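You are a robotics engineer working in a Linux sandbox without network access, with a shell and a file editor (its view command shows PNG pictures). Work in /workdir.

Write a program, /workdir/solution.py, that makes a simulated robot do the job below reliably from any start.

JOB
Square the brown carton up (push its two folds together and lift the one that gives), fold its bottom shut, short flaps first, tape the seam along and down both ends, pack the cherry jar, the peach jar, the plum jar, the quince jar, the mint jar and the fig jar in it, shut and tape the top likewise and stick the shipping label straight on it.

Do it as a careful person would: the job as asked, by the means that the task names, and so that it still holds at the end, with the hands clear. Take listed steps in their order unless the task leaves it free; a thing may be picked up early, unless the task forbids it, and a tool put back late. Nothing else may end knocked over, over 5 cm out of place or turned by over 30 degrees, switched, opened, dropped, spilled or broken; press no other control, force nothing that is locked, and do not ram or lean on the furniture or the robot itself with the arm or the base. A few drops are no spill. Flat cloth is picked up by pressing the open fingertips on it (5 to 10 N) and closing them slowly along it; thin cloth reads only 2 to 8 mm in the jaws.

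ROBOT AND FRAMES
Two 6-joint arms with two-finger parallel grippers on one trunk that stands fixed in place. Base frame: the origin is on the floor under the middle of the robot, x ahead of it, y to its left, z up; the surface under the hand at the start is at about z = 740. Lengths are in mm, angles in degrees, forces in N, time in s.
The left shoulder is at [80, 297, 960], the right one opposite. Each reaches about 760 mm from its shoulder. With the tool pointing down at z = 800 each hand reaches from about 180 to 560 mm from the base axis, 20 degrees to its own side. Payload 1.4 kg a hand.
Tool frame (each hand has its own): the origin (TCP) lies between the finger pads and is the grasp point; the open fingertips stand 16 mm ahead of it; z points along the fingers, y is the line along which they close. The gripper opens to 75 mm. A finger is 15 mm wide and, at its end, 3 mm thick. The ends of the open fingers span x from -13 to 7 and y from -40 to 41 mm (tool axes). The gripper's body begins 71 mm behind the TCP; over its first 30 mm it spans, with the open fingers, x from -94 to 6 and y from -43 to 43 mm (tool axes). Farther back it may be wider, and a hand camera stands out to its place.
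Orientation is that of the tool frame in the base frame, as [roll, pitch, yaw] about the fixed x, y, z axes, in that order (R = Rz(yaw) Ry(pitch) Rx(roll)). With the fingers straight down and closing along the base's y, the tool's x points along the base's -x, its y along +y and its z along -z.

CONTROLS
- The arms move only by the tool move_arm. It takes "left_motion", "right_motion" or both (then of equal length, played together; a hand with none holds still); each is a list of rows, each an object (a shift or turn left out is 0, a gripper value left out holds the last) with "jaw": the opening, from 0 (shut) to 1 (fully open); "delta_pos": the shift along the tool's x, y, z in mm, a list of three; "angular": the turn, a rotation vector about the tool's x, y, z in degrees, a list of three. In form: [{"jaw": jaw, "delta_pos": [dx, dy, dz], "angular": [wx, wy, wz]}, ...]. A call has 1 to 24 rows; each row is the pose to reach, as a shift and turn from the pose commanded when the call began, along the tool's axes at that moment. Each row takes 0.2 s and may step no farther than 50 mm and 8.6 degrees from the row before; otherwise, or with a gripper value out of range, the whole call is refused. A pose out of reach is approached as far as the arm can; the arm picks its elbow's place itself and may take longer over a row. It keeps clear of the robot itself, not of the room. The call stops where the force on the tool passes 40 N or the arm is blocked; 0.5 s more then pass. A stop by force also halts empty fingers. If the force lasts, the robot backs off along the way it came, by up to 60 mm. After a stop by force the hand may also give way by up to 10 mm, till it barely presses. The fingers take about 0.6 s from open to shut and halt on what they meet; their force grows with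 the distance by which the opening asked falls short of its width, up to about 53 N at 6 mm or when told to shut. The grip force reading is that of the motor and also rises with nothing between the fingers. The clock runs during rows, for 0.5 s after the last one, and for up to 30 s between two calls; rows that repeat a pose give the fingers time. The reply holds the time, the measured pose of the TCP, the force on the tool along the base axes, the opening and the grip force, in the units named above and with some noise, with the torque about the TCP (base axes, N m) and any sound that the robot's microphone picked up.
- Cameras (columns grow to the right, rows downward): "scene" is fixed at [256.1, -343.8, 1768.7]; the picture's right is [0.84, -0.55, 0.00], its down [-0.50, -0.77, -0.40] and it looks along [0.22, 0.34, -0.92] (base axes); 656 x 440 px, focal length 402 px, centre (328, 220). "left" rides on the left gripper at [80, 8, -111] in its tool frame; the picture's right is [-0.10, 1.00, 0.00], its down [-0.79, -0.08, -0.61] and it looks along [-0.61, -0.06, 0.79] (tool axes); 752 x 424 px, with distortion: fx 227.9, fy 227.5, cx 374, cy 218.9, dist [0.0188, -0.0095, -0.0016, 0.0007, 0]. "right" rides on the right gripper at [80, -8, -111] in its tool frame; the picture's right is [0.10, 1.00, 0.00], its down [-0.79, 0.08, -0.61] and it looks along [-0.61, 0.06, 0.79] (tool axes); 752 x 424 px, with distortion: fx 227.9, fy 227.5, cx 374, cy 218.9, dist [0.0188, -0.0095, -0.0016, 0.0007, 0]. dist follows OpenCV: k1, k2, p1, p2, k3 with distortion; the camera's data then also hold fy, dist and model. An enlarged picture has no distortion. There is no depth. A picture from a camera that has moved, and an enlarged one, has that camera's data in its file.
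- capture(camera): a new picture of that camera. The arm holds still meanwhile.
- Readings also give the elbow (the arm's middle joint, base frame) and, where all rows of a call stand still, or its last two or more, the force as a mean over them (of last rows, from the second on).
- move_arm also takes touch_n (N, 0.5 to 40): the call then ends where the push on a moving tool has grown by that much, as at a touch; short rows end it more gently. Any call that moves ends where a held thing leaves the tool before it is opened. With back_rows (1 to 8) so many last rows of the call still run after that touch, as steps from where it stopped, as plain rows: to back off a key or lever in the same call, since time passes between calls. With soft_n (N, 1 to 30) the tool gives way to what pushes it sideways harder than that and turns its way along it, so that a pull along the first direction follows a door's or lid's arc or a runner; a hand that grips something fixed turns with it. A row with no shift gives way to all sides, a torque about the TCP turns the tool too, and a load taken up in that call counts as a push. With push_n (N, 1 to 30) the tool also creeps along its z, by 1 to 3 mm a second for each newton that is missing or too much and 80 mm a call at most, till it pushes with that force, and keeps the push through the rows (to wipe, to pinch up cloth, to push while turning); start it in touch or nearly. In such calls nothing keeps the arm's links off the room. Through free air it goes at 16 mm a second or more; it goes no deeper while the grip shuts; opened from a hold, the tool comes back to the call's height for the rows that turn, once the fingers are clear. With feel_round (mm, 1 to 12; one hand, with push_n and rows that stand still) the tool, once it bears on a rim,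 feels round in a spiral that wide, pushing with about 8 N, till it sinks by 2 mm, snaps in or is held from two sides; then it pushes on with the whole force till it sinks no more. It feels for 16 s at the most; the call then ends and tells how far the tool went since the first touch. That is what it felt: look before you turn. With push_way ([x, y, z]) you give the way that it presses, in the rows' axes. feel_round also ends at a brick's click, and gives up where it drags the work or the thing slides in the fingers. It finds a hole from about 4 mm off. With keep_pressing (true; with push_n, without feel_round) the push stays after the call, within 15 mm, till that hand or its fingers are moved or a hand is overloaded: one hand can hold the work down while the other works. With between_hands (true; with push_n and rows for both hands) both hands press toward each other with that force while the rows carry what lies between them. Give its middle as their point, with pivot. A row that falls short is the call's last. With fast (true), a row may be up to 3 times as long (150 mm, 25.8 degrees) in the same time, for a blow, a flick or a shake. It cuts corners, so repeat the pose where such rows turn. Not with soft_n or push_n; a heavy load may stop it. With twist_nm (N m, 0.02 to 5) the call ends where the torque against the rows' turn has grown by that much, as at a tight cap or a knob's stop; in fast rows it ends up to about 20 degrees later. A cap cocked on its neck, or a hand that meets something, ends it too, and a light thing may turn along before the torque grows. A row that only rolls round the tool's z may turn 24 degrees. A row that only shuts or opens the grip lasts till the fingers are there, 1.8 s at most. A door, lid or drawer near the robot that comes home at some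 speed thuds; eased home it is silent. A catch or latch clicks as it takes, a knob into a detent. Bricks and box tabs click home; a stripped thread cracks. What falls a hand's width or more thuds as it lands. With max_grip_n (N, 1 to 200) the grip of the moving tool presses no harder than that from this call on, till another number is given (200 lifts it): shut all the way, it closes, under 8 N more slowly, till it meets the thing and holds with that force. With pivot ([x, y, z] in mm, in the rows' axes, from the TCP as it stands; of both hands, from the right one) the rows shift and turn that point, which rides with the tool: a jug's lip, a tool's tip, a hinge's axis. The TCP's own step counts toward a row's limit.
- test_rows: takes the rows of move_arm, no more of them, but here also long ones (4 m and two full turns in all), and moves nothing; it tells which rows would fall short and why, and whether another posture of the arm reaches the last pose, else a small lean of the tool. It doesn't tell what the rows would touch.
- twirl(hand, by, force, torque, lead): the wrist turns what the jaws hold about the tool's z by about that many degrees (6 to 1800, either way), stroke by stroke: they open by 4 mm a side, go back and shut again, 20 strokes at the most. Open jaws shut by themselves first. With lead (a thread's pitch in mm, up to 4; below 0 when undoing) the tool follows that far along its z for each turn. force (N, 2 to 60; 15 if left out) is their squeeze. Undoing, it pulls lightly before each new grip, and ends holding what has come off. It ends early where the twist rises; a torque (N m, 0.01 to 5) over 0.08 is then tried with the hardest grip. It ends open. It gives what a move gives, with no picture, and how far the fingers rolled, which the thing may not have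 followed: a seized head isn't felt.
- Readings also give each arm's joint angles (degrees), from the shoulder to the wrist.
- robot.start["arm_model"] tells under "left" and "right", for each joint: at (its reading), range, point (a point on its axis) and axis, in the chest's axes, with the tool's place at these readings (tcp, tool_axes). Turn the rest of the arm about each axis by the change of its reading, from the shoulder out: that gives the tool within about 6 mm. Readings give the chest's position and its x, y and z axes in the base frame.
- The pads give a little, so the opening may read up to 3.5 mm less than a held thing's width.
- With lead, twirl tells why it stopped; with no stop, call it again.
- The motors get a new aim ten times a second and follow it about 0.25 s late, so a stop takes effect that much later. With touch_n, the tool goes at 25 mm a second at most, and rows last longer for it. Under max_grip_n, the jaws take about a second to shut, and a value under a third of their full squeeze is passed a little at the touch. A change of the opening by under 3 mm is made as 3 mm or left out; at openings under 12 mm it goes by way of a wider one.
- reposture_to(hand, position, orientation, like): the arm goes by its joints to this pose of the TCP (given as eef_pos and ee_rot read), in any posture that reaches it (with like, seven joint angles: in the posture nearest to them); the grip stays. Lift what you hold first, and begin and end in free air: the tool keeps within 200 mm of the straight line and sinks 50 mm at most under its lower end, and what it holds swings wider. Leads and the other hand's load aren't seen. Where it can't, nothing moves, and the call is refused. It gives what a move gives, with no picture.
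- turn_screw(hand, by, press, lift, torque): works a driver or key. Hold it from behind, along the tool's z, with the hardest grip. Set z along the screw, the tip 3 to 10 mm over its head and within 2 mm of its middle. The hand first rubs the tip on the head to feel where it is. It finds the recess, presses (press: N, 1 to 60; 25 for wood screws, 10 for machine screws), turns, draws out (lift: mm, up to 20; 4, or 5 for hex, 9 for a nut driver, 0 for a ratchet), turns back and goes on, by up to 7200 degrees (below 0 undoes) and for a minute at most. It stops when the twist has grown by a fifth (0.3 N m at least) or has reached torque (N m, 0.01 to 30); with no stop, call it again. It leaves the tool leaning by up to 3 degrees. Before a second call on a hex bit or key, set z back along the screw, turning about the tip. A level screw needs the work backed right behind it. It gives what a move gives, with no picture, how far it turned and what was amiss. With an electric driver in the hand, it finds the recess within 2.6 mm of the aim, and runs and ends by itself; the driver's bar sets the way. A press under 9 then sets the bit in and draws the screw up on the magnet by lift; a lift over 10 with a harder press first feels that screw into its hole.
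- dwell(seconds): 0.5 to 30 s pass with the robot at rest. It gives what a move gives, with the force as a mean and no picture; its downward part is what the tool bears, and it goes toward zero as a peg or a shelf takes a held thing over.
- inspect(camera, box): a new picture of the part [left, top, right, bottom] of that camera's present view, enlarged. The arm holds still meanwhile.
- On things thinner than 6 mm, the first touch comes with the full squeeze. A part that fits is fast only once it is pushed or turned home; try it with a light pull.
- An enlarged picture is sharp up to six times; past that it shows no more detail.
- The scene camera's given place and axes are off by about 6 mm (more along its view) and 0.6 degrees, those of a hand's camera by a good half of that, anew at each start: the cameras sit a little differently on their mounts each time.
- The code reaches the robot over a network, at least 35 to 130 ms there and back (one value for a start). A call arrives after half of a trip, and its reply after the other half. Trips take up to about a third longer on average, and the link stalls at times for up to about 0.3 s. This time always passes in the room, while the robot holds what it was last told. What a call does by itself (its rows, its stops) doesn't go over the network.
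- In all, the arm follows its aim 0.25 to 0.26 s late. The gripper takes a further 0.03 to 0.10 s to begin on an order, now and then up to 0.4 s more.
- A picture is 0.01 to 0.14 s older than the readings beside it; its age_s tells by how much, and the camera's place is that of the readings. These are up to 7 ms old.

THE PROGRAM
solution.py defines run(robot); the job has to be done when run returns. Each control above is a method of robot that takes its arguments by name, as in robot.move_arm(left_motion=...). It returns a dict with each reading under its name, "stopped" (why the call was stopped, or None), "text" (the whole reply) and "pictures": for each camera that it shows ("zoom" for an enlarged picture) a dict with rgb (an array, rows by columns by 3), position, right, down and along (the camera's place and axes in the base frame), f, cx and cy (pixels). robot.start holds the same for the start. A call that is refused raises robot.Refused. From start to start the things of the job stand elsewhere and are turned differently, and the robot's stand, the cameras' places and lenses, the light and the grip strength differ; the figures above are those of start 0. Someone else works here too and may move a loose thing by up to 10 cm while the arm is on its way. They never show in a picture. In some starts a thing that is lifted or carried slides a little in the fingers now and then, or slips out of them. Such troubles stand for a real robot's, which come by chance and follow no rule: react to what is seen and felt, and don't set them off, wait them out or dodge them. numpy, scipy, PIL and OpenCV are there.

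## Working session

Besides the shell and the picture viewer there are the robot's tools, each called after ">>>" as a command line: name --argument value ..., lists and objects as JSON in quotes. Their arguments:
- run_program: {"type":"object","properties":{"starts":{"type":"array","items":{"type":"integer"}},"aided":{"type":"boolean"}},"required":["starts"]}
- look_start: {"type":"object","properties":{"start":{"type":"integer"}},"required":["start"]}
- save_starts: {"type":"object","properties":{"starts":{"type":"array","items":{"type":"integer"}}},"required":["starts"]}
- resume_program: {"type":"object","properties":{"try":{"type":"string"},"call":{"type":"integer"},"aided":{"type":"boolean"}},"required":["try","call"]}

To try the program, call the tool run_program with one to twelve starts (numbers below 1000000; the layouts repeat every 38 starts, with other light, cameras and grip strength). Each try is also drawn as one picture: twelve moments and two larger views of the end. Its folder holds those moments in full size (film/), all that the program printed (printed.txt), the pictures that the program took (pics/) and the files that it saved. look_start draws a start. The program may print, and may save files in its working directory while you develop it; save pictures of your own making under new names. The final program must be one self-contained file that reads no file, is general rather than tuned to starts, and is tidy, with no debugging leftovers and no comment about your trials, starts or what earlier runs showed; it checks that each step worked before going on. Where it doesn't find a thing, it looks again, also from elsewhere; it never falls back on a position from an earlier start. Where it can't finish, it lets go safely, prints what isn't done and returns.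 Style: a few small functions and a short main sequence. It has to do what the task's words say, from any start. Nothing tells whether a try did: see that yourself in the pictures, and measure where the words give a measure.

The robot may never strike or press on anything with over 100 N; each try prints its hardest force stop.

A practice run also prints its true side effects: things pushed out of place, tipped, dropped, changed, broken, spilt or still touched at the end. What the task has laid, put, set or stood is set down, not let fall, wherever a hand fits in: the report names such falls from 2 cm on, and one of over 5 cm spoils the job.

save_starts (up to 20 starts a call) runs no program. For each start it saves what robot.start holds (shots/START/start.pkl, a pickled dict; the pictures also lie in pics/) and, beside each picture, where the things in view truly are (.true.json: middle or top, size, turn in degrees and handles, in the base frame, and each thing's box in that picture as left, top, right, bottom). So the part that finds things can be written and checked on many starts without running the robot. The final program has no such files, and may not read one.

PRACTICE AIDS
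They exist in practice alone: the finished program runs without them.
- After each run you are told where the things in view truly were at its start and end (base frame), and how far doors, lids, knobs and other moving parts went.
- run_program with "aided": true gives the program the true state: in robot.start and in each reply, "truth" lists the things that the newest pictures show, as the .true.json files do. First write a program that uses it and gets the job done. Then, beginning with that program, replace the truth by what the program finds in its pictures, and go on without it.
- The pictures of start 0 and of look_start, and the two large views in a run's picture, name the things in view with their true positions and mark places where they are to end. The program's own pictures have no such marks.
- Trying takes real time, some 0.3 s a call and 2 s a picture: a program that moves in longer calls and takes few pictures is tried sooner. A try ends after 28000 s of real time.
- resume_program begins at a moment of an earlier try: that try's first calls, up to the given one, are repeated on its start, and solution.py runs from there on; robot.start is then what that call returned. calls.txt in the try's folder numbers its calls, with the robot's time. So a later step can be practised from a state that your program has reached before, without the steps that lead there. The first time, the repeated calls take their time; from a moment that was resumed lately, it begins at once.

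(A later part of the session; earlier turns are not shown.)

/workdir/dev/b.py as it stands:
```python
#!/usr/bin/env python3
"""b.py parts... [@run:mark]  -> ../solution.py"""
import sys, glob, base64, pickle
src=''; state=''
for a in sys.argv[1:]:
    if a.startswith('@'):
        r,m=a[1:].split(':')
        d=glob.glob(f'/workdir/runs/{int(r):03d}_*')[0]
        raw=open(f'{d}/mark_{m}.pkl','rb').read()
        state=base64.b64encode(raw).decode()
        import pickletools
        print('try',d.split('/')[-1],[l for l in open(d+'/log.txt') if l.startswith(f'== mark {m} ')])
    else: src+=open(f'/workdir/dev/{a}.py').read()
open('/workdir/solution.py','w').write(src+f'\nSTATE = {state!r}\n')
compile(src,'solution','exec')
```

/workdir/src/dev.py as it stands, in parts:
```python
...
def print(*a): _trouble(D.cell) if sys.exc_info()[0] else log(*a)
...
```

View /workdir/pics/a.png

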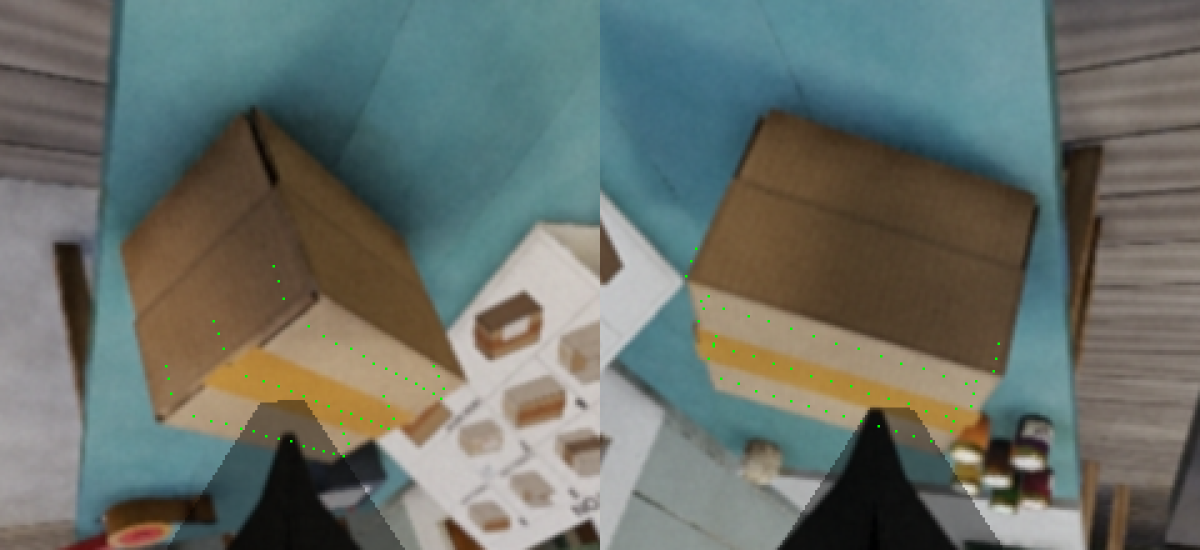

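```bash
cd /workdir; grep -H "^ tape " runs/1[01]*/log.txt runs/09*/log.txt runs/08*/log.txt | grep -E "r0" | cut -c6-170; echo; grep -h "^ tape " runs/1[01]*/log.txt | python3 -c "
import sys,re,numpy as np
R=[[float(x) for x in re.findall(r'-?\d+',l)] for l in sys.stdin]; R=np.array([r for r in R if len(r)==15]); print(len(R)); np.set_printoptions(linewidth=200,suppress=True); print(np.percentile(R,(0,5,50,95,100),axis=0).round())"; grep -h -B0 "gun in hand" runs/1[01]*/log.txt | awk 'NR%2==1' | grep -oE "\] [01]\.[0-9]+" | sort | uniq -c | tr '\n' ';'; grep -hE "TROUBLE.*(tape|gun)" runs/1[01]*/log.txt runs/09*/log.txt | cut -c1-140
```

```text
109_start33/log.txt: tape [121 0 33]P6r2 [-88 2 63]P5r4 [-116 29 42]P8r0 [-112 2 4]P5r1
109_start34/log.txt: tape [122 -3 30]P6r1 [-101 -5 54]P7r4 [-119 3 2]P6r0 [-50 -27 57]P1r1
109_start34/log.txt: tape [125 1 33]P6r2 [-98 -5 56]P4r4 [-118 27 35]P9r0 [-119 6 5]P9r1
112_start46/log.txt: tape [119 -3 32]P6r1 [-100 -4 57]P6r4 [-128 8 -1]P9r0 [-111 2 7]P6r1
099_start8/log.txt: tape [118 1 33]P6r1 [-96 -5 56]P5r4 [-130 11 -0]P7r0 [-126 13 2]P8r1

57
[[ 120.   -3.   31.    6.    1. -101.   -6.   56.    3.    4. -134.    1.   -5.    6.    1.]
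 [ 121.   -2.   31.    6.    1.  -99.   -5.   57.    4.    4. -130.    3.   -4.    6.    1.]
 [ 123.    0.   33.    6.    1.  -93.   -2.   59.    5.    4. -126.    6.   -2.    7.    1.]
 [ 127.    2.   35.    7.    2.  -88.    1.   61.    7.    4. -122.    9.    0.    8.    2.]
 [ 133.    4.   38.    8.    3.  -83.    2.   63.    8.    4. -119.   11.    1.    9.    2.]]
      5 ] 0.0;      2 ] 0.11;      1 ] 0.17;      1 ] 0.22;      1 ] 0.33;      1 ] 0.52;      1 ] 0.65;      2 ] 0.72;      1 ] 0.78;      1 ] 0.79;      1 ] 0.83;      3 ] 0.84;      1 ] 0.85;      2 ] 0.86;      1 ] 0.88;      5 ] 0.89;      7 ] 0.9;      2 ] 0.91;      1 ] 0.92;      9 ] 0.94;      8 ] 0.95;      5 ] 0.96;     76 ] 1.0;TROUBLE 1 the gun has slipped in the fingers tape_seam:1904
TROUBLE 1 stopped in row 15 (right hand): the held thing lef check:340 < travel:1001 < put:1217 < park_gun:1333
TROUBLE 2 the tape gun was not found locate:1163 < let_go:2094
TROUBLE 3 the tape gun was not found locate:1163 < let_go:2094
TROUBLE 4 the tape gun was not found locate:1163 < let_go:2094
TROUBLE 5 the tape gun was not found locate:1163 < let_go:2094
TROUBLE 1 the gun has slipped in the fingers tape_seam:1922
TROUBLE 2 stopped in row 9 (right hand): the held thing left check:340 < travel:1008 < tape_seam:1945
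TROUBLE 3 the right hand cannot reach its work travel:993 < take:1201 < take_gun:1323 < park_gun:1348 < keep_parked:1358 < tape_seam:1942
TROUBLE 4 the right hand cannot reach its work travel:993 < take:1201 < take_gun:1323 < park_gun:1348 < keep_parked:1358 < tape_seam:1942
TROUBLE 5 the right hand cannot reach its work travel:993 < take:1201 < take_gun:1323 < park_gun:1348 < keep_parked:1358 < tape_seam:1942
TROUBLE 6 the right hand cannot reach its work travel:993 < take:1201 < take_gun:1323 < park_gun:1348 < keep_parked:1358 < tape_seam:1942
TROUBLE 2 stopped in row 5 (right hand): the held thing left check:340 < travel:1008 < tape_seam:1945
TROUBLE 3 stopped in row 5 (right hand): the held thing left check:340 < travel:1008 < tape_seam:1945
TROUBLE 2 the carton was moved confirm:1161 < press_seam:1914 < tape_seam:1963
TROUBLE 1 stopped in row 18 (right hand): the arm was blocke check:323 < travel:930 < put:1128 < park_gun:1210
TROUBLE 1 something stands where the tape gun is to go put:1137 < park_gun:1225
TROUBLE 1 the carton was moved confirm:1084 < press_seam:1745 < tape_seam:1793
TROUBLE 1 a pose was not reached check:325 < roll:1754 < roll:2101 < draw_tape:1782 < draw_tape:2098 < tape_seam:1799
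TROUBLE 2 stopped in row 6 (right hand): the held thing left check:325 < travel:938 < tape_seam:1792
TROUBLE 1 the gun has slipped in the fingers tape_seam:1888
TROUBLE 1 the gun has slipped in the fingers tape_seam:1888
TROUBLE 2 the gun has slipped in the fingers tape_seam:1888
TROUBLE 1 the tape does not stick to the end tape_end:1859 < draw_tape:1865 < draw_tape:2200 < tape_seam:1890
TROUBLE 2 the tape does not stick to the end tape_end:1859 < draw_tape:1865 < draw_tape:2200 < tape_seam:1890
TROUBLE 3 the tape does not stick to the end tape_end:1859 < draw_tape:1865 < draw_tape:2200 < tape_seam:1890
TROUBLE 4 the tape does not stick to the end tape_end:1859 < draw_tape:1865 < draw_tape:2200 < tape_seam:1890
TROUBLE 5 the tape does not stick to the end tape_end:1859 < draw_tape:1865 < draw_tape:2200 < tape_seam:1890
TROUBLE 2 the carton was moved confirm:1142 < press_seam:1836 < tape_seam:1884
```

```bash
cd /workdir/src; cat tape.py; cat main.py
```

```text
# ---------------------------------------------------------------- taping

ROLLER, TOP = vec(104.5, -60, 29), 47.7


def gun_at(x, z, slope, y=0):
    """The gun upright over the seam, with its roller's middle here and its handle rising by slope toward the robot."""
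    s, c = sincos(slope)
    return held((x, y, z), frame(-Y, vec(c, 0, -s)), ROLLER)


def astride(bend):
    """The open fingers on both long flaps at this bend: pose and opening."""
    point = flap_point(2, bend, 0, 53)
    return held((-47, 0, point[2]), rot(Y, -28) @ DOWN, (0, 0, 16)), 2 * point[1]


BESIDE_SEAM = touching((-80, 62, TOP), rot(X, -30) @ rot(Y, -25) @ DOWN @ rot(Z, 10))
TAPE_WAY = [gun_at(*stop) for stop in ((148, 90, 85), (145, -10, 85), (127, 72, 83), (-105, 63, 75), (-113, 63, 55), (-128, 63, 48),
                                       (-136, 30, 44), (-128.5, -10, 44), (-145, 35, 58))]
TAPE_NEEDS = [(RIGHT, G @ WORK_GRIP) for G in TAPE_WAY] + [(BOTH, (BESIDE_SEAM, G @ WORK_GRIP)) for G in TAPE_WAY[4:6]]
TAPE_NEEDS += [(LEFT, T) for T in (astride(90)[0], raised(astride(50)[0], 30), BESIDE_SEAM, raised(BESIDE_SEAM, 30))]
TAPE_BODY = np.vstack([at(G, Gun().outline()) for G in TAPE_WAY[:3]])
# Spots that the tape has to cover, from the far end to the near one, and the way that the card faces at each.
STRIP = np.array([(113.5, 0, z) for z in (8, 20, 32)] + [(x, 0, TOP) for x in range(96, -97, -16)] + [(-113.5, 0, z) for z in (32, 20, 8)])
STRIP_FACES = np.repeat([X, Z, -X], (3, 13, 3), 0)


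def press_seam(cell, F):
    first = min(cell.room.carton.state[[4, 6]].min(), 60)
    T, opening = astride(first)
    cell.travel(LEFT, raised(F @ T, 30), jaw=opening)
    confirm(cell)
    for bend in np.linspace(first, 90, 4):
        T, opening = astride(bend)
        cell.go(LEFT, F @ T, jaw=opening, push=-0.5 * max(bend - 45, 0) * Z, step=6)


def roll(cell, F, *stops, push=(0, 0), step=6):
    """Takes the roller through these stops. Returns whether tape was heard to come off the roll."""
    cell.heard = ''
    cell.go(RIGHT, *[F @ gun_at(*stop) @ cell.arm[RIGHT].grip for stop in stops], push=F[:3, :3] @ (push[0], 0, push[1]), step=step)
    return 'rip' in cell.heard


def tape_end(cell, F, x, slope, first, last):
    """Rolls on the end wall at x from one height to another, and again harder if no tape comes."""
    way = -np.sign(x)
    for force in (7, 10):
        roll(cell, F, (x - 10 * way, first, slope))
        roll(cell, F, (x, first, slope), step=4)
        roll(cell, F, *[(x, first, slope)] * 2, push=(force * way, 0))
        if roll(cell, F, (x, last, slope), push=(force * way, 0)):
            return roll(cell, F, (x, last, slope), (x - 8 * way, last, slope))
        roll(cell, F, (x - 10 * way, last, slope))
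    raise Trouble('the tape does not stick to the end')


def draw_tape(cell, F):
    """Rolls up the far end, along the seam and down the near end; the left hand makes way once the roller holds the flaps."""
    roll(cell, F, (148, 90, 85), (145, 0, 85), step=25)
    tape_end(cell, F, 128, 85, -10, 34)
    roll(cell, F, (134, 72, 83), (104, 70, 83), (98, 64, 83))
    roll(cell, F, (96, 63, 83), (96, 62, 83), push=(0, -12))
    cell.lift(25, LEFT)
    cell.go(LEFT, raised(F @ BESIDE_SEAM, 30), jaw=0)
    cell.press({LEFT: F @ BESIDE_SEAM}, {LEFT: -18 * Z})
    if not roll(cell, F, (60, 62, 82), (20, 62, 80), (-20, 62, 78), (-60, 62, 76), (-102, 62, 75), push=(0, -11), step=10):
        raise Trouble('the tape does not stick to the seam')
    roll(cell, F, (-110, 64, 55), (-128, 65, 48), (-138, 50, 44), step=8)
    tape_end(cell, F, -128, 44, 32, -10)
    roll(cell, F, (-145, 35, 58), (-140, 70, 75), (-100, 100, 82), (-40, 130, 82, -50), step=12)
    cell.room.carton.state[4:8] = 90


def tape_shown(views, F):
    """For each spot of the strip, how much more orange than the card beside it the views show it; NaN if none shows it."""
    points, borne, shown = at(F, STRIP[:, None] + np.outer((0, -56, 56), Y)), 0, 0
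    for view in views:
        rgb, seen = view.sample(view.rgb, points)
        orange = (rgb[..., 0] - rgb[..., 2]) / (rgb.sum(-1) + 20)
        weight = seen.all(1) * np.maximum((unit(view.camera()[:3, 3] - points[:, 0]) * (STRIP_FACES @ F[:3, :3].T)).sum(1) - 0.25, 0)
        borne, shown = borne + weight * (orange[:, 0] - orange[:, 1:].max(1)), shown + weight
    return borne / np.where(shown > 0, shown, np.nan)


def check_tape(cell, views):
    """Makes sure, with a further look at the far end, that tape covers the seam and runs down both ends."""
    carton, F = cell.room.carton, level(cell.room.carton)
    far_end = at(F, STRIP[1])
    views.append(cell.look(RIGHT, far_end, 280, wrapped(carton.state[2] + 130 - bearing(far_end - SHOULDER[RIGHT])), 40))
    cell.rest(RIGHT)
    if (tape_shown(views, F) < 0.05).any():
        carton.state[[4, 6]] = 88
        raise Trouble('the tape has a gap')


def tape_seam(cell):
    if cell.room.carton.state[[4, 6]].min() < 89:
        keep_parked(cell)
        F = bring(cell, TAPE_NEEDS, TAPE_BODY, 0.5)
        take_gun(cell, [WORK_GRIP])
        cell.travel(RIGHT, F @ gun_at(140, 130, 80, -110) @ cell.arm[RIGHT].grip)
        press_seam(cell, F)
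        seen = check_gun(cell)
        planned, spare = [margin(RIGHT, F @ TAPE_WAY @ grip).min() for grip in (WORK_GRIP, cell.arm[RIGHT].grip)]
        if not seen or spare < min(planned - 4, 0):
            raise Trouble('the gun has slipped in the fingers')
        cell.arm[RIGHT].spot = at(inv(cell.arm[RIGHT].grip), ROLLER)
        draw_tape(cell, F)
        cell.lift(40, LEFT)
        cell.rest(LEFT)
        put(cell, RIGHT, cell.room.gun_park)
    check_tape(cell, check_flaps(cell, (0, 2), 52, 45))


# ---------------------------------------------------------------- the job

STEPS = [survey, clear_jars, park_gun, square_up, fold_bottom_shorts, fold_bottom_longs, tape_seam, turn_over,
         pack_jars, fold_top_shorts, fold_top_longs, tape_seam, stick_label, return_gun]


def back_off(cell, side):
    """Lets a hand's push go, and takes the hand out of the work; it draws back farther from card that it pinches."""
    arm = cell.arm[side]
    for _ in range(3):
        pinching = 1 < arm.width < 8
        ways = [raised(arm.true() @ pose((0, 0, -back)), up) for back, up in (((55, 0), (45, 25), (35, 60)) if pinching else ((10, 60), (40, 30), (50, 0), (0, 0)))]
        with suppress(Trouble):
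            cell.go(side, arm.true(), push=0 * Z, jaw=None if arm.thing or arm.width < 1 else arm.width + 20, hold=2)
            cell.go(side, max(ways, key=lambda T: min(margin(side, T), 2)), step=15)
        if not pinching or cell.grip(side, 0) < 1:
            return


def let_go(cell):
    """Gets both hands clear and empty, and finds what they have missed or lost."""
    for side, arm in cell.arm.items():
        if arm.thing and abs(arm.width - arm.thing.width) > 8:
            arm.missed, T = arm.thing, arm.true() @ inv(arm.grip)
            cell.release(side, (*T[:2, 3], bearing(T[:3, 0])), 40)
        back_off(cell, side)
    for side in (RIGHT, LEFT):
        with suppress(Trouble):
            if not cell.arm[side].thing and not cell.arm[side].missed:
                cell.rest(side)
    for side, arm in cell.arm.items():
        if arm.missed:
            (seek_jar if isinstance(arm.missed, Jar) else seek_gun)(cell, side, arm.missed)
        elif isinstance(arm.thing, Jar):
            follow_jars(cell, side)
            store_jar(cell, side)
        elif arm.thing:
            put(cell, side, arm.thing.state)
        arm.missed = None
        arm.unload()


def attempt(cell, step, tries=10):
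    """Does a step; after a trouble it clears up and tries again. Returns whether the step was done."""
    for arm in cell.arm.values():
        arm.barred.clear()
    for k in range(tries):
        try:
            if k:
                let_go(cell)
            if k and cell.room.gun_home:
                see_carton(cell)
            step(cell)
            return True
        except (Trouble, cell.robot.Refused) as trouble:
            print(f'{step.__name__}: {trouble}')
    return False


def run(robot):
    cell = Cell(robot)
    for k, step in enumerate(STEPS):
        if not attempt(cell, step):
            attempt(cell, let_go, 3)
            if cell.room.gun_park is not None:
                attempt(cell, return_gun, 2)
            print('not done:', ', '.join(left.__name__ for left in STEPS[k:]))
            return
```

```bash
cd /workdir/src; cat b.py; cat dev.py; cat w.py; cat chk.py
```

```text
#!/usr/bin/env python3
"""b.py final | b.py LAST [RUN_startN:step] [extra.py ...]"""
import sys,base64,zlib,re
P='geo arms sight things room plan survey fetch shift square fold tape pack main'.split()
src=''.join(open(f'/workdir/src/{p}.py').read() for p in P)
if sys.argv[1]!='final':
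    st={}; extra=''
    for a in sys.argv[2:]:
        if ':' in a:
            run,k=a.split(':'); st[a]=(int(k),base64.b64encode(zlib.compress(open(f'/workdir/runs/{run}/mark{k}.pkl','rb').read())).decode())
            print(run,re.findall(rf'== {k} \w+ call \d+',open(f'/workdir/runs/{run}/log.txt').read()))
        else: extra+=open('/workdir/src/'+a).read()
    src+=open('/workdir/src/dev.py').read()+f'\nLAST={int(sys.argv[1])}\nSTATE={st!r}\n'+extra
open('/workdir/solution.py','w').write(src); compile(src,'solution.py','exec'); print(src.count('\n'),'lines')

# ======== dev wrapper
import pickle, base64, sys, traceback, types, zlib, io, time as _time
np.set_printoptions(precision=1, suppress=True, linewidth=220)
RIPS = 0; TRIES = 4; D = types.SimpleNamespace(n=0, now={}, scene=None, shots=0, cell=None)
def log(*a):
    t = ' '.join(str(x) for x in a)
    for _ in range(3): t = t.replace('. ', ' ').replace('.]', ']').replace('  ', ' ').replace('[ ', '[')
    with open('log.txt', 'a') as f: f.write(t + '\n')
def truth(): return {t['name'].replace('brown carton ', ''): t for t in D.now.get('truth', [])}
_call = Rig.call
def _c(self, name, **a):
    D.n += 1
    r = _call(self, name, **a)
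    D.now.update({k: v for k, v in r.items() if k != 'pictures'})
    if 'heard' in r.get('text', ''):
        h = r['text'][r['text'].index('heard'):].split('\n')[0]
        if RIPS or 'rip' not in h or 'snap' in h: log(f'   [{D.n}] {h[:90]}')
    if r.get('stopped') or 'out of reach' in r.get('text', ''): log(f'   [{D.n}] STOP', (r['stopped'] or '')[:85], [l[:200] for l in r['text'].split('\n') if 'reach' in l]); open('stops.txt', 'a').write(f'[{D.n}] ' + r['text'] + '\n' + str({s: (A.lag().round(1), A.angles) for s, A in self.arm.items()}) + '\n')
    return r
Rig.call = _c
def show(tag='', sides=SIDES):
    out = f'   [{D.n}] {tag}'
    for s in sides:
        A = D.cell.arm[s]; T = A.true(); d = gap(A.goal, T); d[:3] = -A.behind()
        out += f' | {s[0]} {at(T, A.spot).round()} off {d[:3].round()} P{A.force().round()} w{A.width}'
    log(out)
def snap(name, P=None, r=230, cam='scene'):
    if P is None: p = D.cell.call('capture', camera=cam)['pictures'][cam]
    else:
        sc = D.scene; d = np.asarray(P, float) - sc['position']; z = d @ sc['along']
        u, v, h = sc['cx'] + sc['f'] * (d @ sc['right']) / z, sc['cy'] + sc['f'] * (d @ sc['down']) / z, r * sc['f'] / z
        p = D.cell.call('inspect', camera='scene', box=[int(x) for x in (max(0, u - 1.49 * h), max(0, v - h), min(655, u + 1.49 * h), min(439, v + h))])['pictures']['zoom']
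    cv2.imwrite(f'{name}.jpg', p['rgb'][:, :, ::-1])
NOM = {'left wall': (111.5,0,0), 'right wall': (-111.5,0,0), 'front wall': (0,-76.5,0), 'back wall': (0,76.5,0)}
for _w in list(NOM):
    for _e, _s in (('top', 1), ('bottom', -1)): NOM[_w.split()[0] + f' {_e} flap'] = NOM[_w][:2] + (_s * (42 if _w[0] in 'lr' else 46),)
def box(name):
    c = D.cell.room.carton; snap(name, vec(*c.state[:2], 830)); t = truth(); out = ''
    if 'brown carton' in t: t['front wall'] = t['brown carton']
    ks = [k for k in NOM if k in t]
    if len(ks) > 3 and c.state[3] < 172:
        a = np.array([NOM[k] for k in ks], float); b = np.array([t[k]['pivot' if 'flap' in k else 'centre'] for k in ks])
        Rm = Rotation.align_vectors(b - b.mean(0), a - a.mean(0))[0].as_matrix(); p = b.mean(0) - Rm @ a.mean(0)
        out = f'true {p.round()} az {wrapped(bearing(Rm[:, 1]) - 90 + 45, 180) - 45:.0f} up {Rm[2, 2]:.2f}'
    log(f'   [{D.n}] {name}', 'est', c.state[:8].round(), 'sup', getattr(D, 'sup', [])[-3:], out, ' '.join(sorted(''.join(w[0] for w in k.split()) + ':%.0f' % v['now'] for k, v in t.items() if 'now' in v)))
_view = Cell.view
def _v(self, side):
    v = _view(self, side); D.views = (getattr(D, 'views', []) + [v])[-4:]; return v
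Cell.view = _v
def dump_views(name):
    for k, v in enumerate(getattr(D, 'views', [])):
        im = np.clip(v.rgb[:, :, ::-1] * np.where(v.clear, 1, .6)[..., None], 0, 255).astype(np.uint8)
        for t in D.cell.room.things():
            o = Outline(v, t, t.state, 7)
            if o.shown.any():
                u, z = v.project(o.points)
                for j in np.flatnonzero(o.shown & (z > 20)): cv2.circle(im, tuple(np.clip(u[j], -9, 2000).round().astype(int).tolist()), 1, (0, 255, 0) if o.rim[j] else (255, 255, 0), -1)
        cv2.imwrite(f'{name}{k}.jpg', im)
class _P(pickle.Pickler):
    def persistent_id(self, o):
        return o.__name__ if isinstance(o, type) and o.__name__ in globals() and globals()[o.__name__] is o and o.__module__ == Cell.__module__ else None
class _U(pickle.Unpickler):
    def persistent_load(self, n): return globals()[n]
def mark(k):
    f = io.BytesIO(); _P(f).dump(({a: b for a, b in D.cell.__dict__.items() if a != 'robot'}, D.scene, D.n)); open(f'mark{k}.pkl', 'wb').write(f.getvalue())
_best = Cell.best_place
def _b(self, spots, *a, **k):
    r = _best(self, spots, *a, **k); D.plans = getattr(D, 'plans', []) + [(len(spots) == 1, r)]; return r
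Cell.best_place = _b
def _wrap(name, before=None, after=None):
    f = globals()[name]
    def g(*a, **k):
        if before: before(*a, **k)
        r = f(*a, **k)
        if after: after(r, *a, **k)
        return r
    g.__name__ = name; globals()[name] = g
_wrap('plan_shift', after=lambda r, *a, **k: r[0] and log('   shift', r[0].__name__, ''.join(s[0] for s in r[1]), D.cell.room.carton.state[:3].round(), 'to', r[2].round(), 'ease %.0f' % r[3]))
_wrap('bring', after=lambda r, *a, **k: log('   at', D.cell.room.carton.state[:3].round(), 'ease %.0f' % [p for p in D.plans if p[0]][-1][1][1]))
_wrap('put', before=lambda cell, side, place: log('   put', cell.arm[side].thing.name, side[0], cell.arm[side].thing.state.round(), '->', np.round(place), 'w', cell.arm[side].width))
_wrap('likelier', after=lambda r, views, carton, flaps, bend: log('   likelier', flaps, bend, round(r)))
_wrap('check_gun', after=lambda r, cell: _gun(cell))
def _gun(cell):
    a = cell.arm[RIGHT]; t = truth().get('red tape gun'); d = t and 'handles' in t and (a.true() @ inv(a.grip))[:3, :3].T @ (vec(*t['centre']) - t['handles'][0])
    log('   gun in hand', D.fit[0].round(1), round(D.fit[1], 2), 'rest pitch', t and 'handles' in t and np.round(-np.degrees(np.arctan2(d[2], d[0])), 1), t and 'handles' in t and at(inv(a.true() @ inv(a.grip)), t['handles'][0]).round())
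_refine = refine
def refine(view, thing, *a, **k):
    r = _refine(view, thing, *a, **k)
    if isinstance(thing, HeldGun): D.fit = thing.state + r[0][:4], r[2]
    return r
def _keep(v):
    return dict({k: getattr(v, k) for k in ('tool', 'faults', 'mount', 'lens')}, side=v.arm.side, fault=v.arm.fault, clear=zlib.compress(np.packbits(v.clear)), at=v.at)
_vi = View.__init__
def _vinit(self, arm, other, picture): _vi(self, arm, other, picture); self.at = picture['position']
View.__init__ = _vinit
_refind = refind
def refind(views, thing, wide=False):
    before = thing.state.copy(); r = _refind(views, thing, wide); D.sup = getattr(D, 'sup', []) + [round(float(r), 2)]
    with open('refind.pkl', 'ab') as f: pickle.dump(dict(n=D.n, by=traceback.extract_stack()[-2].name, name=thing.name, axes=getattr(thing, 'axes', None), before=before, after=thing.state.copy(), found=r, truth=truth(), views=[_keep(v) for v in views]), f)
    return r
def _trouble(cell):
    e = sys.exc_info(); D.k = getattr(D, 'k', 0) + 1
    log('TROUBLE', D.k, str(e[1])[:50], ' < '.join(f'{f.name}:{f.lineno}' for f in traceback.extract_tb(e[2])[:0:-1] if f.name not in ('g', '_m', 'move', 'go', 'grip', 'press'))); show(); box(f'tr{D.k}'); dump_views(f'v{D.k}_')
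    any(w in str(e[1]) for w in ('jar', 'gun', 'held', 'label')) and log('   truth', {k.split()[0 if 'jar' in k else -1]: np.round(v['centre']).tolist() for k, v in truth().items() if ('jar' in k or 'gun' in k or 'label' in k) and 'centre' in v})
def print(*a): _trouble(D.cell) if sys.exc_info()[0] else log(*a)
def run(robot):
    cell = D.cell = Cell(robot); first = 0
    if STATE and robot.start['time_s'] > 1:
        sts = [(k, *_U(io.BytesIO(zlib.decompress(base64.b64decode(b)))).load()) for k, b in STATE.values()]
        first, st, D.scene, D.n = min(sts, key=lambda e: sum(norm(gap(e[1]['arm'][s].reading, cell.arm[s].reading)) for s in SIDES)); cell.__dict__.update(st); cell.room.kept = cell.room.kept or []; [(a.__dict__.setdefault('missed', None), a.__dict__.setdefault('barred', [])) for a in cell.arm.values()]; cell.room.carton.__dict__.setdefault('else_forms', [])
    else: D.scene = {k: v for k, v in robot.start['pictures']['scene'].items() if k != 'rgb'}
    for k, step in list(enumerate(STEPS))[first:LAST + 1]:
        mark(k); t0 = _time.process_time(); log(f'== {k} {step.__name__} call {D.n} t {D.now.get("time_s", 0):.0f}')
        try:
            step = globals()[step.__name__]
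            assert attempt(cell, step, TRIES)
        except (Exception, SystemExit) as e:
            log('FAILED', repr(e), ' < '.join(f'{f.name}:{f.lineno}' for f in traceback.extract_tb(sys.exc_info()[2])[:0:-1])); show(); box('fail'); mark(99); return
        if k > 2: box(f's{k}')
        if k == 0: r = cell.room; log('   c', r.carton.state[:3].round(), 'b', r.board and r.board.state.round(), 'g', r.gun.state.round(), 'l', r.label.state.round(), 'edge', round(400 - r.inland(vec(400, 0, 0))), [j.state[:2].round().tolist() for j in r.jars])
    mark(LAST + 1); log(f'== {LAST + 1} end call {D.n} t {D.now.get("time_s", 0):.0f} mem {__import__("resource").getrusage(0).ru_maxrss} cpu {_time.process_time():.0f}')

TRIES=5
_dt = draw_tape
def draw_tape(cell, F):
    D.r = []; _dt(cell, F); log('   tape', *D.r)
_roll = roll
def roll(cell, F, *stops, push=(0, 0), step=6):
    r = _roll(cell, F, *stops, push=push, step=step)
    a=cell.arm[RIGHT]; G=inv(F)@a.true()@inv(a.grip)
    if any(push) and (len(stops) != 2): D.r.append(f"{at(G,ROLLER).round()}P{(F[:3,:3].T@a.force())@unit((push[0],0,push[1])):.0f}r{cell.heard.count('rip')}")
    return r
_lift = Rig.lift
def _l(self, h, *s):
    _lift(self, h, *s)
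    if traceback.extract_stack()[-2].name == 'tape_seam':
        snap(f'q{D.n}', vec(*self.room.carton.state[:2],830), 200); z = [v['centre'][2] for k, v in truth().items() if 'wall' in k]
        if np.ptp(z) > 3 or min(abs(max(z) - 861), abs(max(z) - 787.5)) > 3: log('   BOX HANGS', z)
Rig.lift = _l
_fold = fold
def fold(cell, F, finger, flaps, last, first=-90):
    rec = []; mv = Rig.move
    def m(self, *a, **k):
        mv(self, *a, **k); rec.append([(round(self.arm[s].behind() @ unit(p + 1e-9)), round(norm(p)), round(self.arm[s].force() @ unit(p + 1e-9))) for s, p in k['push'].items()])
    Rig.move = m
    try: _fold(cell, F, finger, flaps, last, first)
    finally:
        Rig.move = mv; r = np.array(rec)
        if len(r): log('   fold', finger.__name__[3:], last, 'n', len(r), *[f'lag{r[:, j, 0].max()}/{r[-1, j, 0]} f{r[-1, j, 1]},{r[-1, j, 2]}' for j in range(r.shape[1])]); open('folds.txt', 'a').write(f'{finger.__name__} {last} {r.transpose(1, 2, 0).tolist()}\n')
_td = Rig.touch_down
def _t(self, side, T, *heights):
    r = _td(self, side, T, *heights); by = traceback.extract_stack()[-2].name
    if by != 'put': log('   touch', by, round(r, 1), 'off', self.arm[side].behind()[2].round(1), 'P', self.arm[side].force()[2].round())
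    return r
Rig.touch_down = _t
_ls = label_skew
def label_skew(cell, views):
    r = _ls(cell, views); t = truth().get('shipping label'); F = level(cell.room.carton)
    log('   label skew', r and round(r, 1), D.sup[-1], t and (at(inv(F), t['centre']).round(), {k: v for k, v in t.items() if k not in ('centre', 'name', 'box')}), cell.room.carton.state[2].round()); return 0
"""chk.py RUN s1 s2 ...: rest views after each taping and at the end"""
import sys,glob,cv2,numpy as np,json
run=sys.argv[1]; rows=[]
def crop(f):
    im=cv2.imread(f); b,g,r=cv2.GaussianBlur(im,(0,0),2).astype(float).transpose(2,0,1); t=r+g+b+20
    m=((r-b)/t>.05)&((r-g)/t<.2); teal=((b-r)/t>.04)&((g-r)/t>.04)
    hull=np.zeros(m.shape,np.uint8); n,l,st,c=cv2.connectedComponentsWithStats(cv2.morphologyEx(np.uint8(teal),cv2.MORPH_OPEN,np.ones((7,7))))
    cv2.fillConvexPoly(hull,cv2.convexHull(np.argwhere(l==1+st[1:,4].argmax())[:,::-1].astype(np.int32)),1)
    n,l,st,c=cv2.connectedComponentsWithStats(cv2.morphologyEx(np.uint8(m&(hull>0)),cv2.MORPH_OPEN,np.ones((9,9))))
    u,v=c[1+(st[1:,4]/(1+(np.linalg.norm(c[1:]-(374,150),axis=1)/120)**4)).argmax()] if n>1 else (374,150)
    o=cv2.getRectSubPix(im,(170,150),(u,v)); o=np.clip(o*(115/max(o.mean(),1)),0,255).astype(np.uint8)
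    o=cv2.resize(o,None,fx=1.8,fy=1.8,interpolation=cv2.INTER_CUBIC); cv2.putText(o,f.split('start')[1].replace('/pics/',' ')[:-4],(3,14),0,.5,(0,255,255),1); return o
for s in sys.argv[2:]:
    fs=sorted(glob.glob(f'/workdir/runs/{run}_start{s}/pics/*t.png'),key=lambda f:int(f.split('/')[-1].split('_')[0])); n=[int(f.split('/')[-1].split('_')[0]) for f in fs]
    ks=[k for k in range(1,len(fs)-2) if n[k]-n[k-1]>=25 and n[k]>230 and 'right' in fs[k] and 'right' in fs[k-1] and 'left' in fs[k+1]]
    last=max(k for k in range(len(fs)) if 'left' in fs[k]); print(s,[n[k] for k in ks])
    ks=(ks+ks)[:2] if len(ks)<2 else [ks[0],ks[-1]]
    rows.append(np.hstack([crop(fs[k+j]) for k in ks for j in (1,2)]+[crop(fs[last]),crop(fs[last+1])]))
cv2.imwrite('/workdir/pics/a.png',np.vstack(rows))
```

```bash
cd /workdir/src; cat arms.py | head -420
```

```text
# ---------------------------------------------------------------- moving the arms

class Arm:
    """One arm: what it was last told, what it bears, and how its true pose differs from its readings."""

    def __init__(self, side, reply):
        self.side, self.fault, self.jaw, self.fingers = side, FAULT_MEAN, 75.0, pose((0, 1.8 * SIGN[side], -1))
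        self.missed, self.barred = None, []
        self.unload()
        self.read(reply)
        self.told = self.reading
        self.relax()

    def unload(self):
        self.thing, self.grip, self.load = None, None, np.zeros((0, 3))
        self.spot, self.weight, self.centre = vec(0, 0, 12), 0.0, np.zeros(3)

    def read(self, reply):
        s = self.side
        self.reading = pose(reply[s + '_eef_pos'], Rotation.from_euler('xyz', reply[s + '_ee_rot'], degrees=True).as_matrix())
        self.angles, self.width, self.felt = np.delete(reply[s + '_joint angles'], 2), reply[s + '_grip_width'], norm(reply[s + '_force'])

    def relax(self):
        self.goal, self.q, self.drift, self.push = self.true(), self.angles, np.zeros(6), np.zeros(3)

    def learn(self, fault):
        self.goal = nudged(self.goal, faults(self.side, self.angles)[:, :18] @ (fault - self.fault)[:18])
        self.fault = fault

    def lag(self):
        return joints(self.side, self.told) - self.angles

    def slack(self):
        return -BACKLASH * np.clip(self.lag() / FRICTION, -1, 1)

    def true(self):
        F = faults(self.side, self.angles)
        return nudged(self.reading, F[:, :18] @ self.fault[:18] + F[:, :6] @ self.slack()) @ self.fingers

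    def behind(self):
        """How far the working spot of the tool falls short of its goal."""
        return at(self.goal, self.spot) - at(self.true(), self.spot)

    def give(self, q, spot):
        """Degrees that each joint gives way for a newton at this spot of the tool."""
        P, A, T = chain(self.side, q)
        return np.cross(A, at(T, spot) - P) / 1000 / STIFFNESS[:, None]

    def sag(self, q):
        return self.weight * self.give(q, self.centre)[:, 2]

    def force(self):
        """The force with which the working spot pushes, from how far the joints give way."""
        doubt = FRICTION + 0.25
        return np.linalg.lstsq(self.give(self.angles, self.spot) / doubt[:, None], (self.lag() - self.sag(self.angles)) / doubt, rcond=None)[0]

    def order(self, T, push):
        """The pose to command so that the tool, coming along its path and pushing, truly gets to T."""
        q = self.q
        for _ in range(2):
            q = joints(self.side, nudged(T @ inv(self.fingers), -faults(self.side, q)[:, :18] @ self.fault[:18]))
        self.drift, self.q = np.clip(self.drift + (q - self.q) / 0.3, -1, 1), q
        q = q + 0.9 * self.drift * (FRICTION + BACKLASH) + self.give(q, self.spot) @ push + self.sag(q)
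        return chain(self.side, np.clip(q, np.maximum(LIMITS[:, 0] + 0.5, (-180, -180, 18.2, -180, 0, -180)), LIMITS[:, 1] - 0.5))[2]


class Rig:
    """Both arms, driven by true poses."""

    def __init__(self, robot):
        self.robot, self.heard = robot, ''
        self.arm = {s: Arm(s, robot.start) for s in SIDES}

    def call(self, name, **args):
        reply = getattr(self.robot, name)(**args)
        self.heard += reply['text'].partition('heard:')[2].partition('\n')[0]
        if 'left_eef_pos' in reply:
            for arm in self.arm.values():
                arm.read(reply)
        return reply

    def goal(self, side):
        return self.arm[side].goal

    def settle(self, side):
        """Makes the commanded pose known again: it is where the hand is."""
        T = self.arm[side].told = self.arm[side].reading
        with suppress(self.robot.Refused):
            self.call('reposture_to', hand=side, position=T[:3, 3].tolist(), orientation=Rotation.from_matrix(T[:3, :3]).as_euler('xyz', degrees=True).tolist())

    def rows(self, paths, pushes, step):
        """Cuts the hands' paths into rows; each holds the hands' goals and the poses to command for them."""
        legs = max(map(len, paths.values()))
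        paths = {s: [self.goal(s)] + path + path[-1:] * (legs - len(path)) for s, path in paths.items()}

        def pieces(starts, ends, shift, swing):
            gaps = np.array([gap(starts[s], ends[s]) for s in paths])
            count = int(max(norm(gaps[:, :3], axis=1).max() / shift, norm(gaps[:, 3:], axis=1).max() / swing) - 1e-6) + 1
            return [(k / count, {s: between(starts[s], ends[s], k / count) for s in paths}) for k in range(1, count + 1)]

        last, rows = {s: self.arm[s].told for s in paths}, []
        ramps = {s: np.array([self.arm[s].push @ path[0][:3, :3], pushes[s] @ path[-1][:3, :3]]) for s, path in paths.items()}
        for leg in range(legs):
            for share, goals in pieces({s: p[leg] for s, p in paths.items()}, {s: p[leg + 1] for s, p in paths.items()}, step, np.clip(step / 5, 4, 7.5)):
                share = (leg + share) / legs
                orders = {s: self.arm[s].order(goals[s], goals[s][:3, :3] @ ((1 - share, share) @ ramps[s])) for s in paths}
                rows += [(goals, part) for _, part in pieces(last, orders, 49, 8.4)]
                last = orders
        return rows

    def move(self, paths, step=30.0, jaw=None, push=None, hold=0, **options):
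        """Plays the hands' paths together, step mm a row, ending with these jaw openings and pushes."""
        paths = {s: [path] if isinstance(path, np.ndarray) else list(path) for s, path in paths.items()}
        pushes = {s: np.asarray((push or {}).get(s, self.arm[s].push), float) for s in paths}
        for s, width in (jaw or {}).items():
            self.arm[s].jaw = float(np.clip(width, 0, 75))
        rows = self.rows(paths, pushes, step)
        rows += rows[-1:] * hold
        for first in range(0, len(rows), 24):
            part = rows[first:first + 24]
            motion = {s + '_motion': [{'jaw': self.arm[s].jaw / 75, 'delta_pos': D[:3, 3].tolist(), 'angular': rotvec(D[:3, :3]).tolist()}
                                      for D in (inv(self.arm[s].told) @ orders[s] for _, orders in part)] for s in paths}
            reply = self.call('move_arm', **motion, **options)
            for s in paths:
                self.arm[s].goal, self.arm[s].told, self.arm[s].push = part[-1][0][s], part[-1][1][s], pushes[s]
            self.check(reply, list(paths))

    def check(self, reply, moved):
        """A stop by force or by a slip is a trouble, and so is a pose that a hand has stayed well short of."""
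        blocked = 'blocked' in (reply['stopped'] or '')
        short = [s for s in moved if blocked or f'{s} hand out of reach' in reply['text']]
        misses = [float(mm) + 1.5 * float(deg) for mm, deg in re.findall(r'short by ([\d.]+) mm and ([\d.]+)', reply['text'])]
        misses += [norm(self.arm[s].behind()) for s in short if blocked]
        trouble = not blocked and reply['stopped'] or max(misses, default=0) > 15 and 'a pose was not reached'
        for s in SIDES if trouble else moved if short else ():
            self.settle(s)
        if trouble:
            for arm in self.arm.values():
                arm.barred += [arm.goal] * (arm.side in short)
                arm.relax()
            raise Trouble(trouble)

    def go(self, side, *path, jaw=None, push=None, **options):
        self.move({side: path or [self.goal(side)]}, jaw=None if jaw is None else {side: jaw}, push=None if push is None else {side: push}, **options)

    def press(self, paths, pushes, step=6):
        """Brings the tools into touch, and only then builds up their pushes."""
        self.move(paths, step)
        self.move({s: [self.goal(s)] * 3 for s in pushes}, push=pushes)

    def touch_down(self, side, T, heights, most=np.inf):
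        """Lowers the tool through these heights over T until something bears it. Returns how far above T that is."""
        arm = self.arm[side]
        for height in heights:
            self.go(side, raised(T, height), step=3)
            if arm.behind()[2] < -3.5 or arm.force()[2] < -9 or arm.felt > most:
                break
        return height - arm.behind()[2]

    def lift(self, height, *sides):
        """Takes the tools' pushes off, and only then lifts them."""
        self.move({s: [self.goal(s)] * 2 for s in sides}, push=dict.fromkeys(sides, 0 * Z))
        self.move({s: raised(self.goal(s), height) for s in sides}, step=15)

    def grip(self, side, width, **options):
        self.go(side, jaw=width, hold=3, **options)
        return self.arm[side].width


def sweep(side, A, B, count=None):
    """A way from A to B on which the joints turn evenly."""
    a, b = joints(side, A), joints(side, B)
    count = count or int(max(np.abs(b - a).max() / 6, norm(gap(A, B)[:3]) / 35, norm(gap(A, B)[3:]) / 6.5)) + 1
    return [chain(side, a + (b - a) * k / count)[2] for k in range(1, count)] + [B]
```

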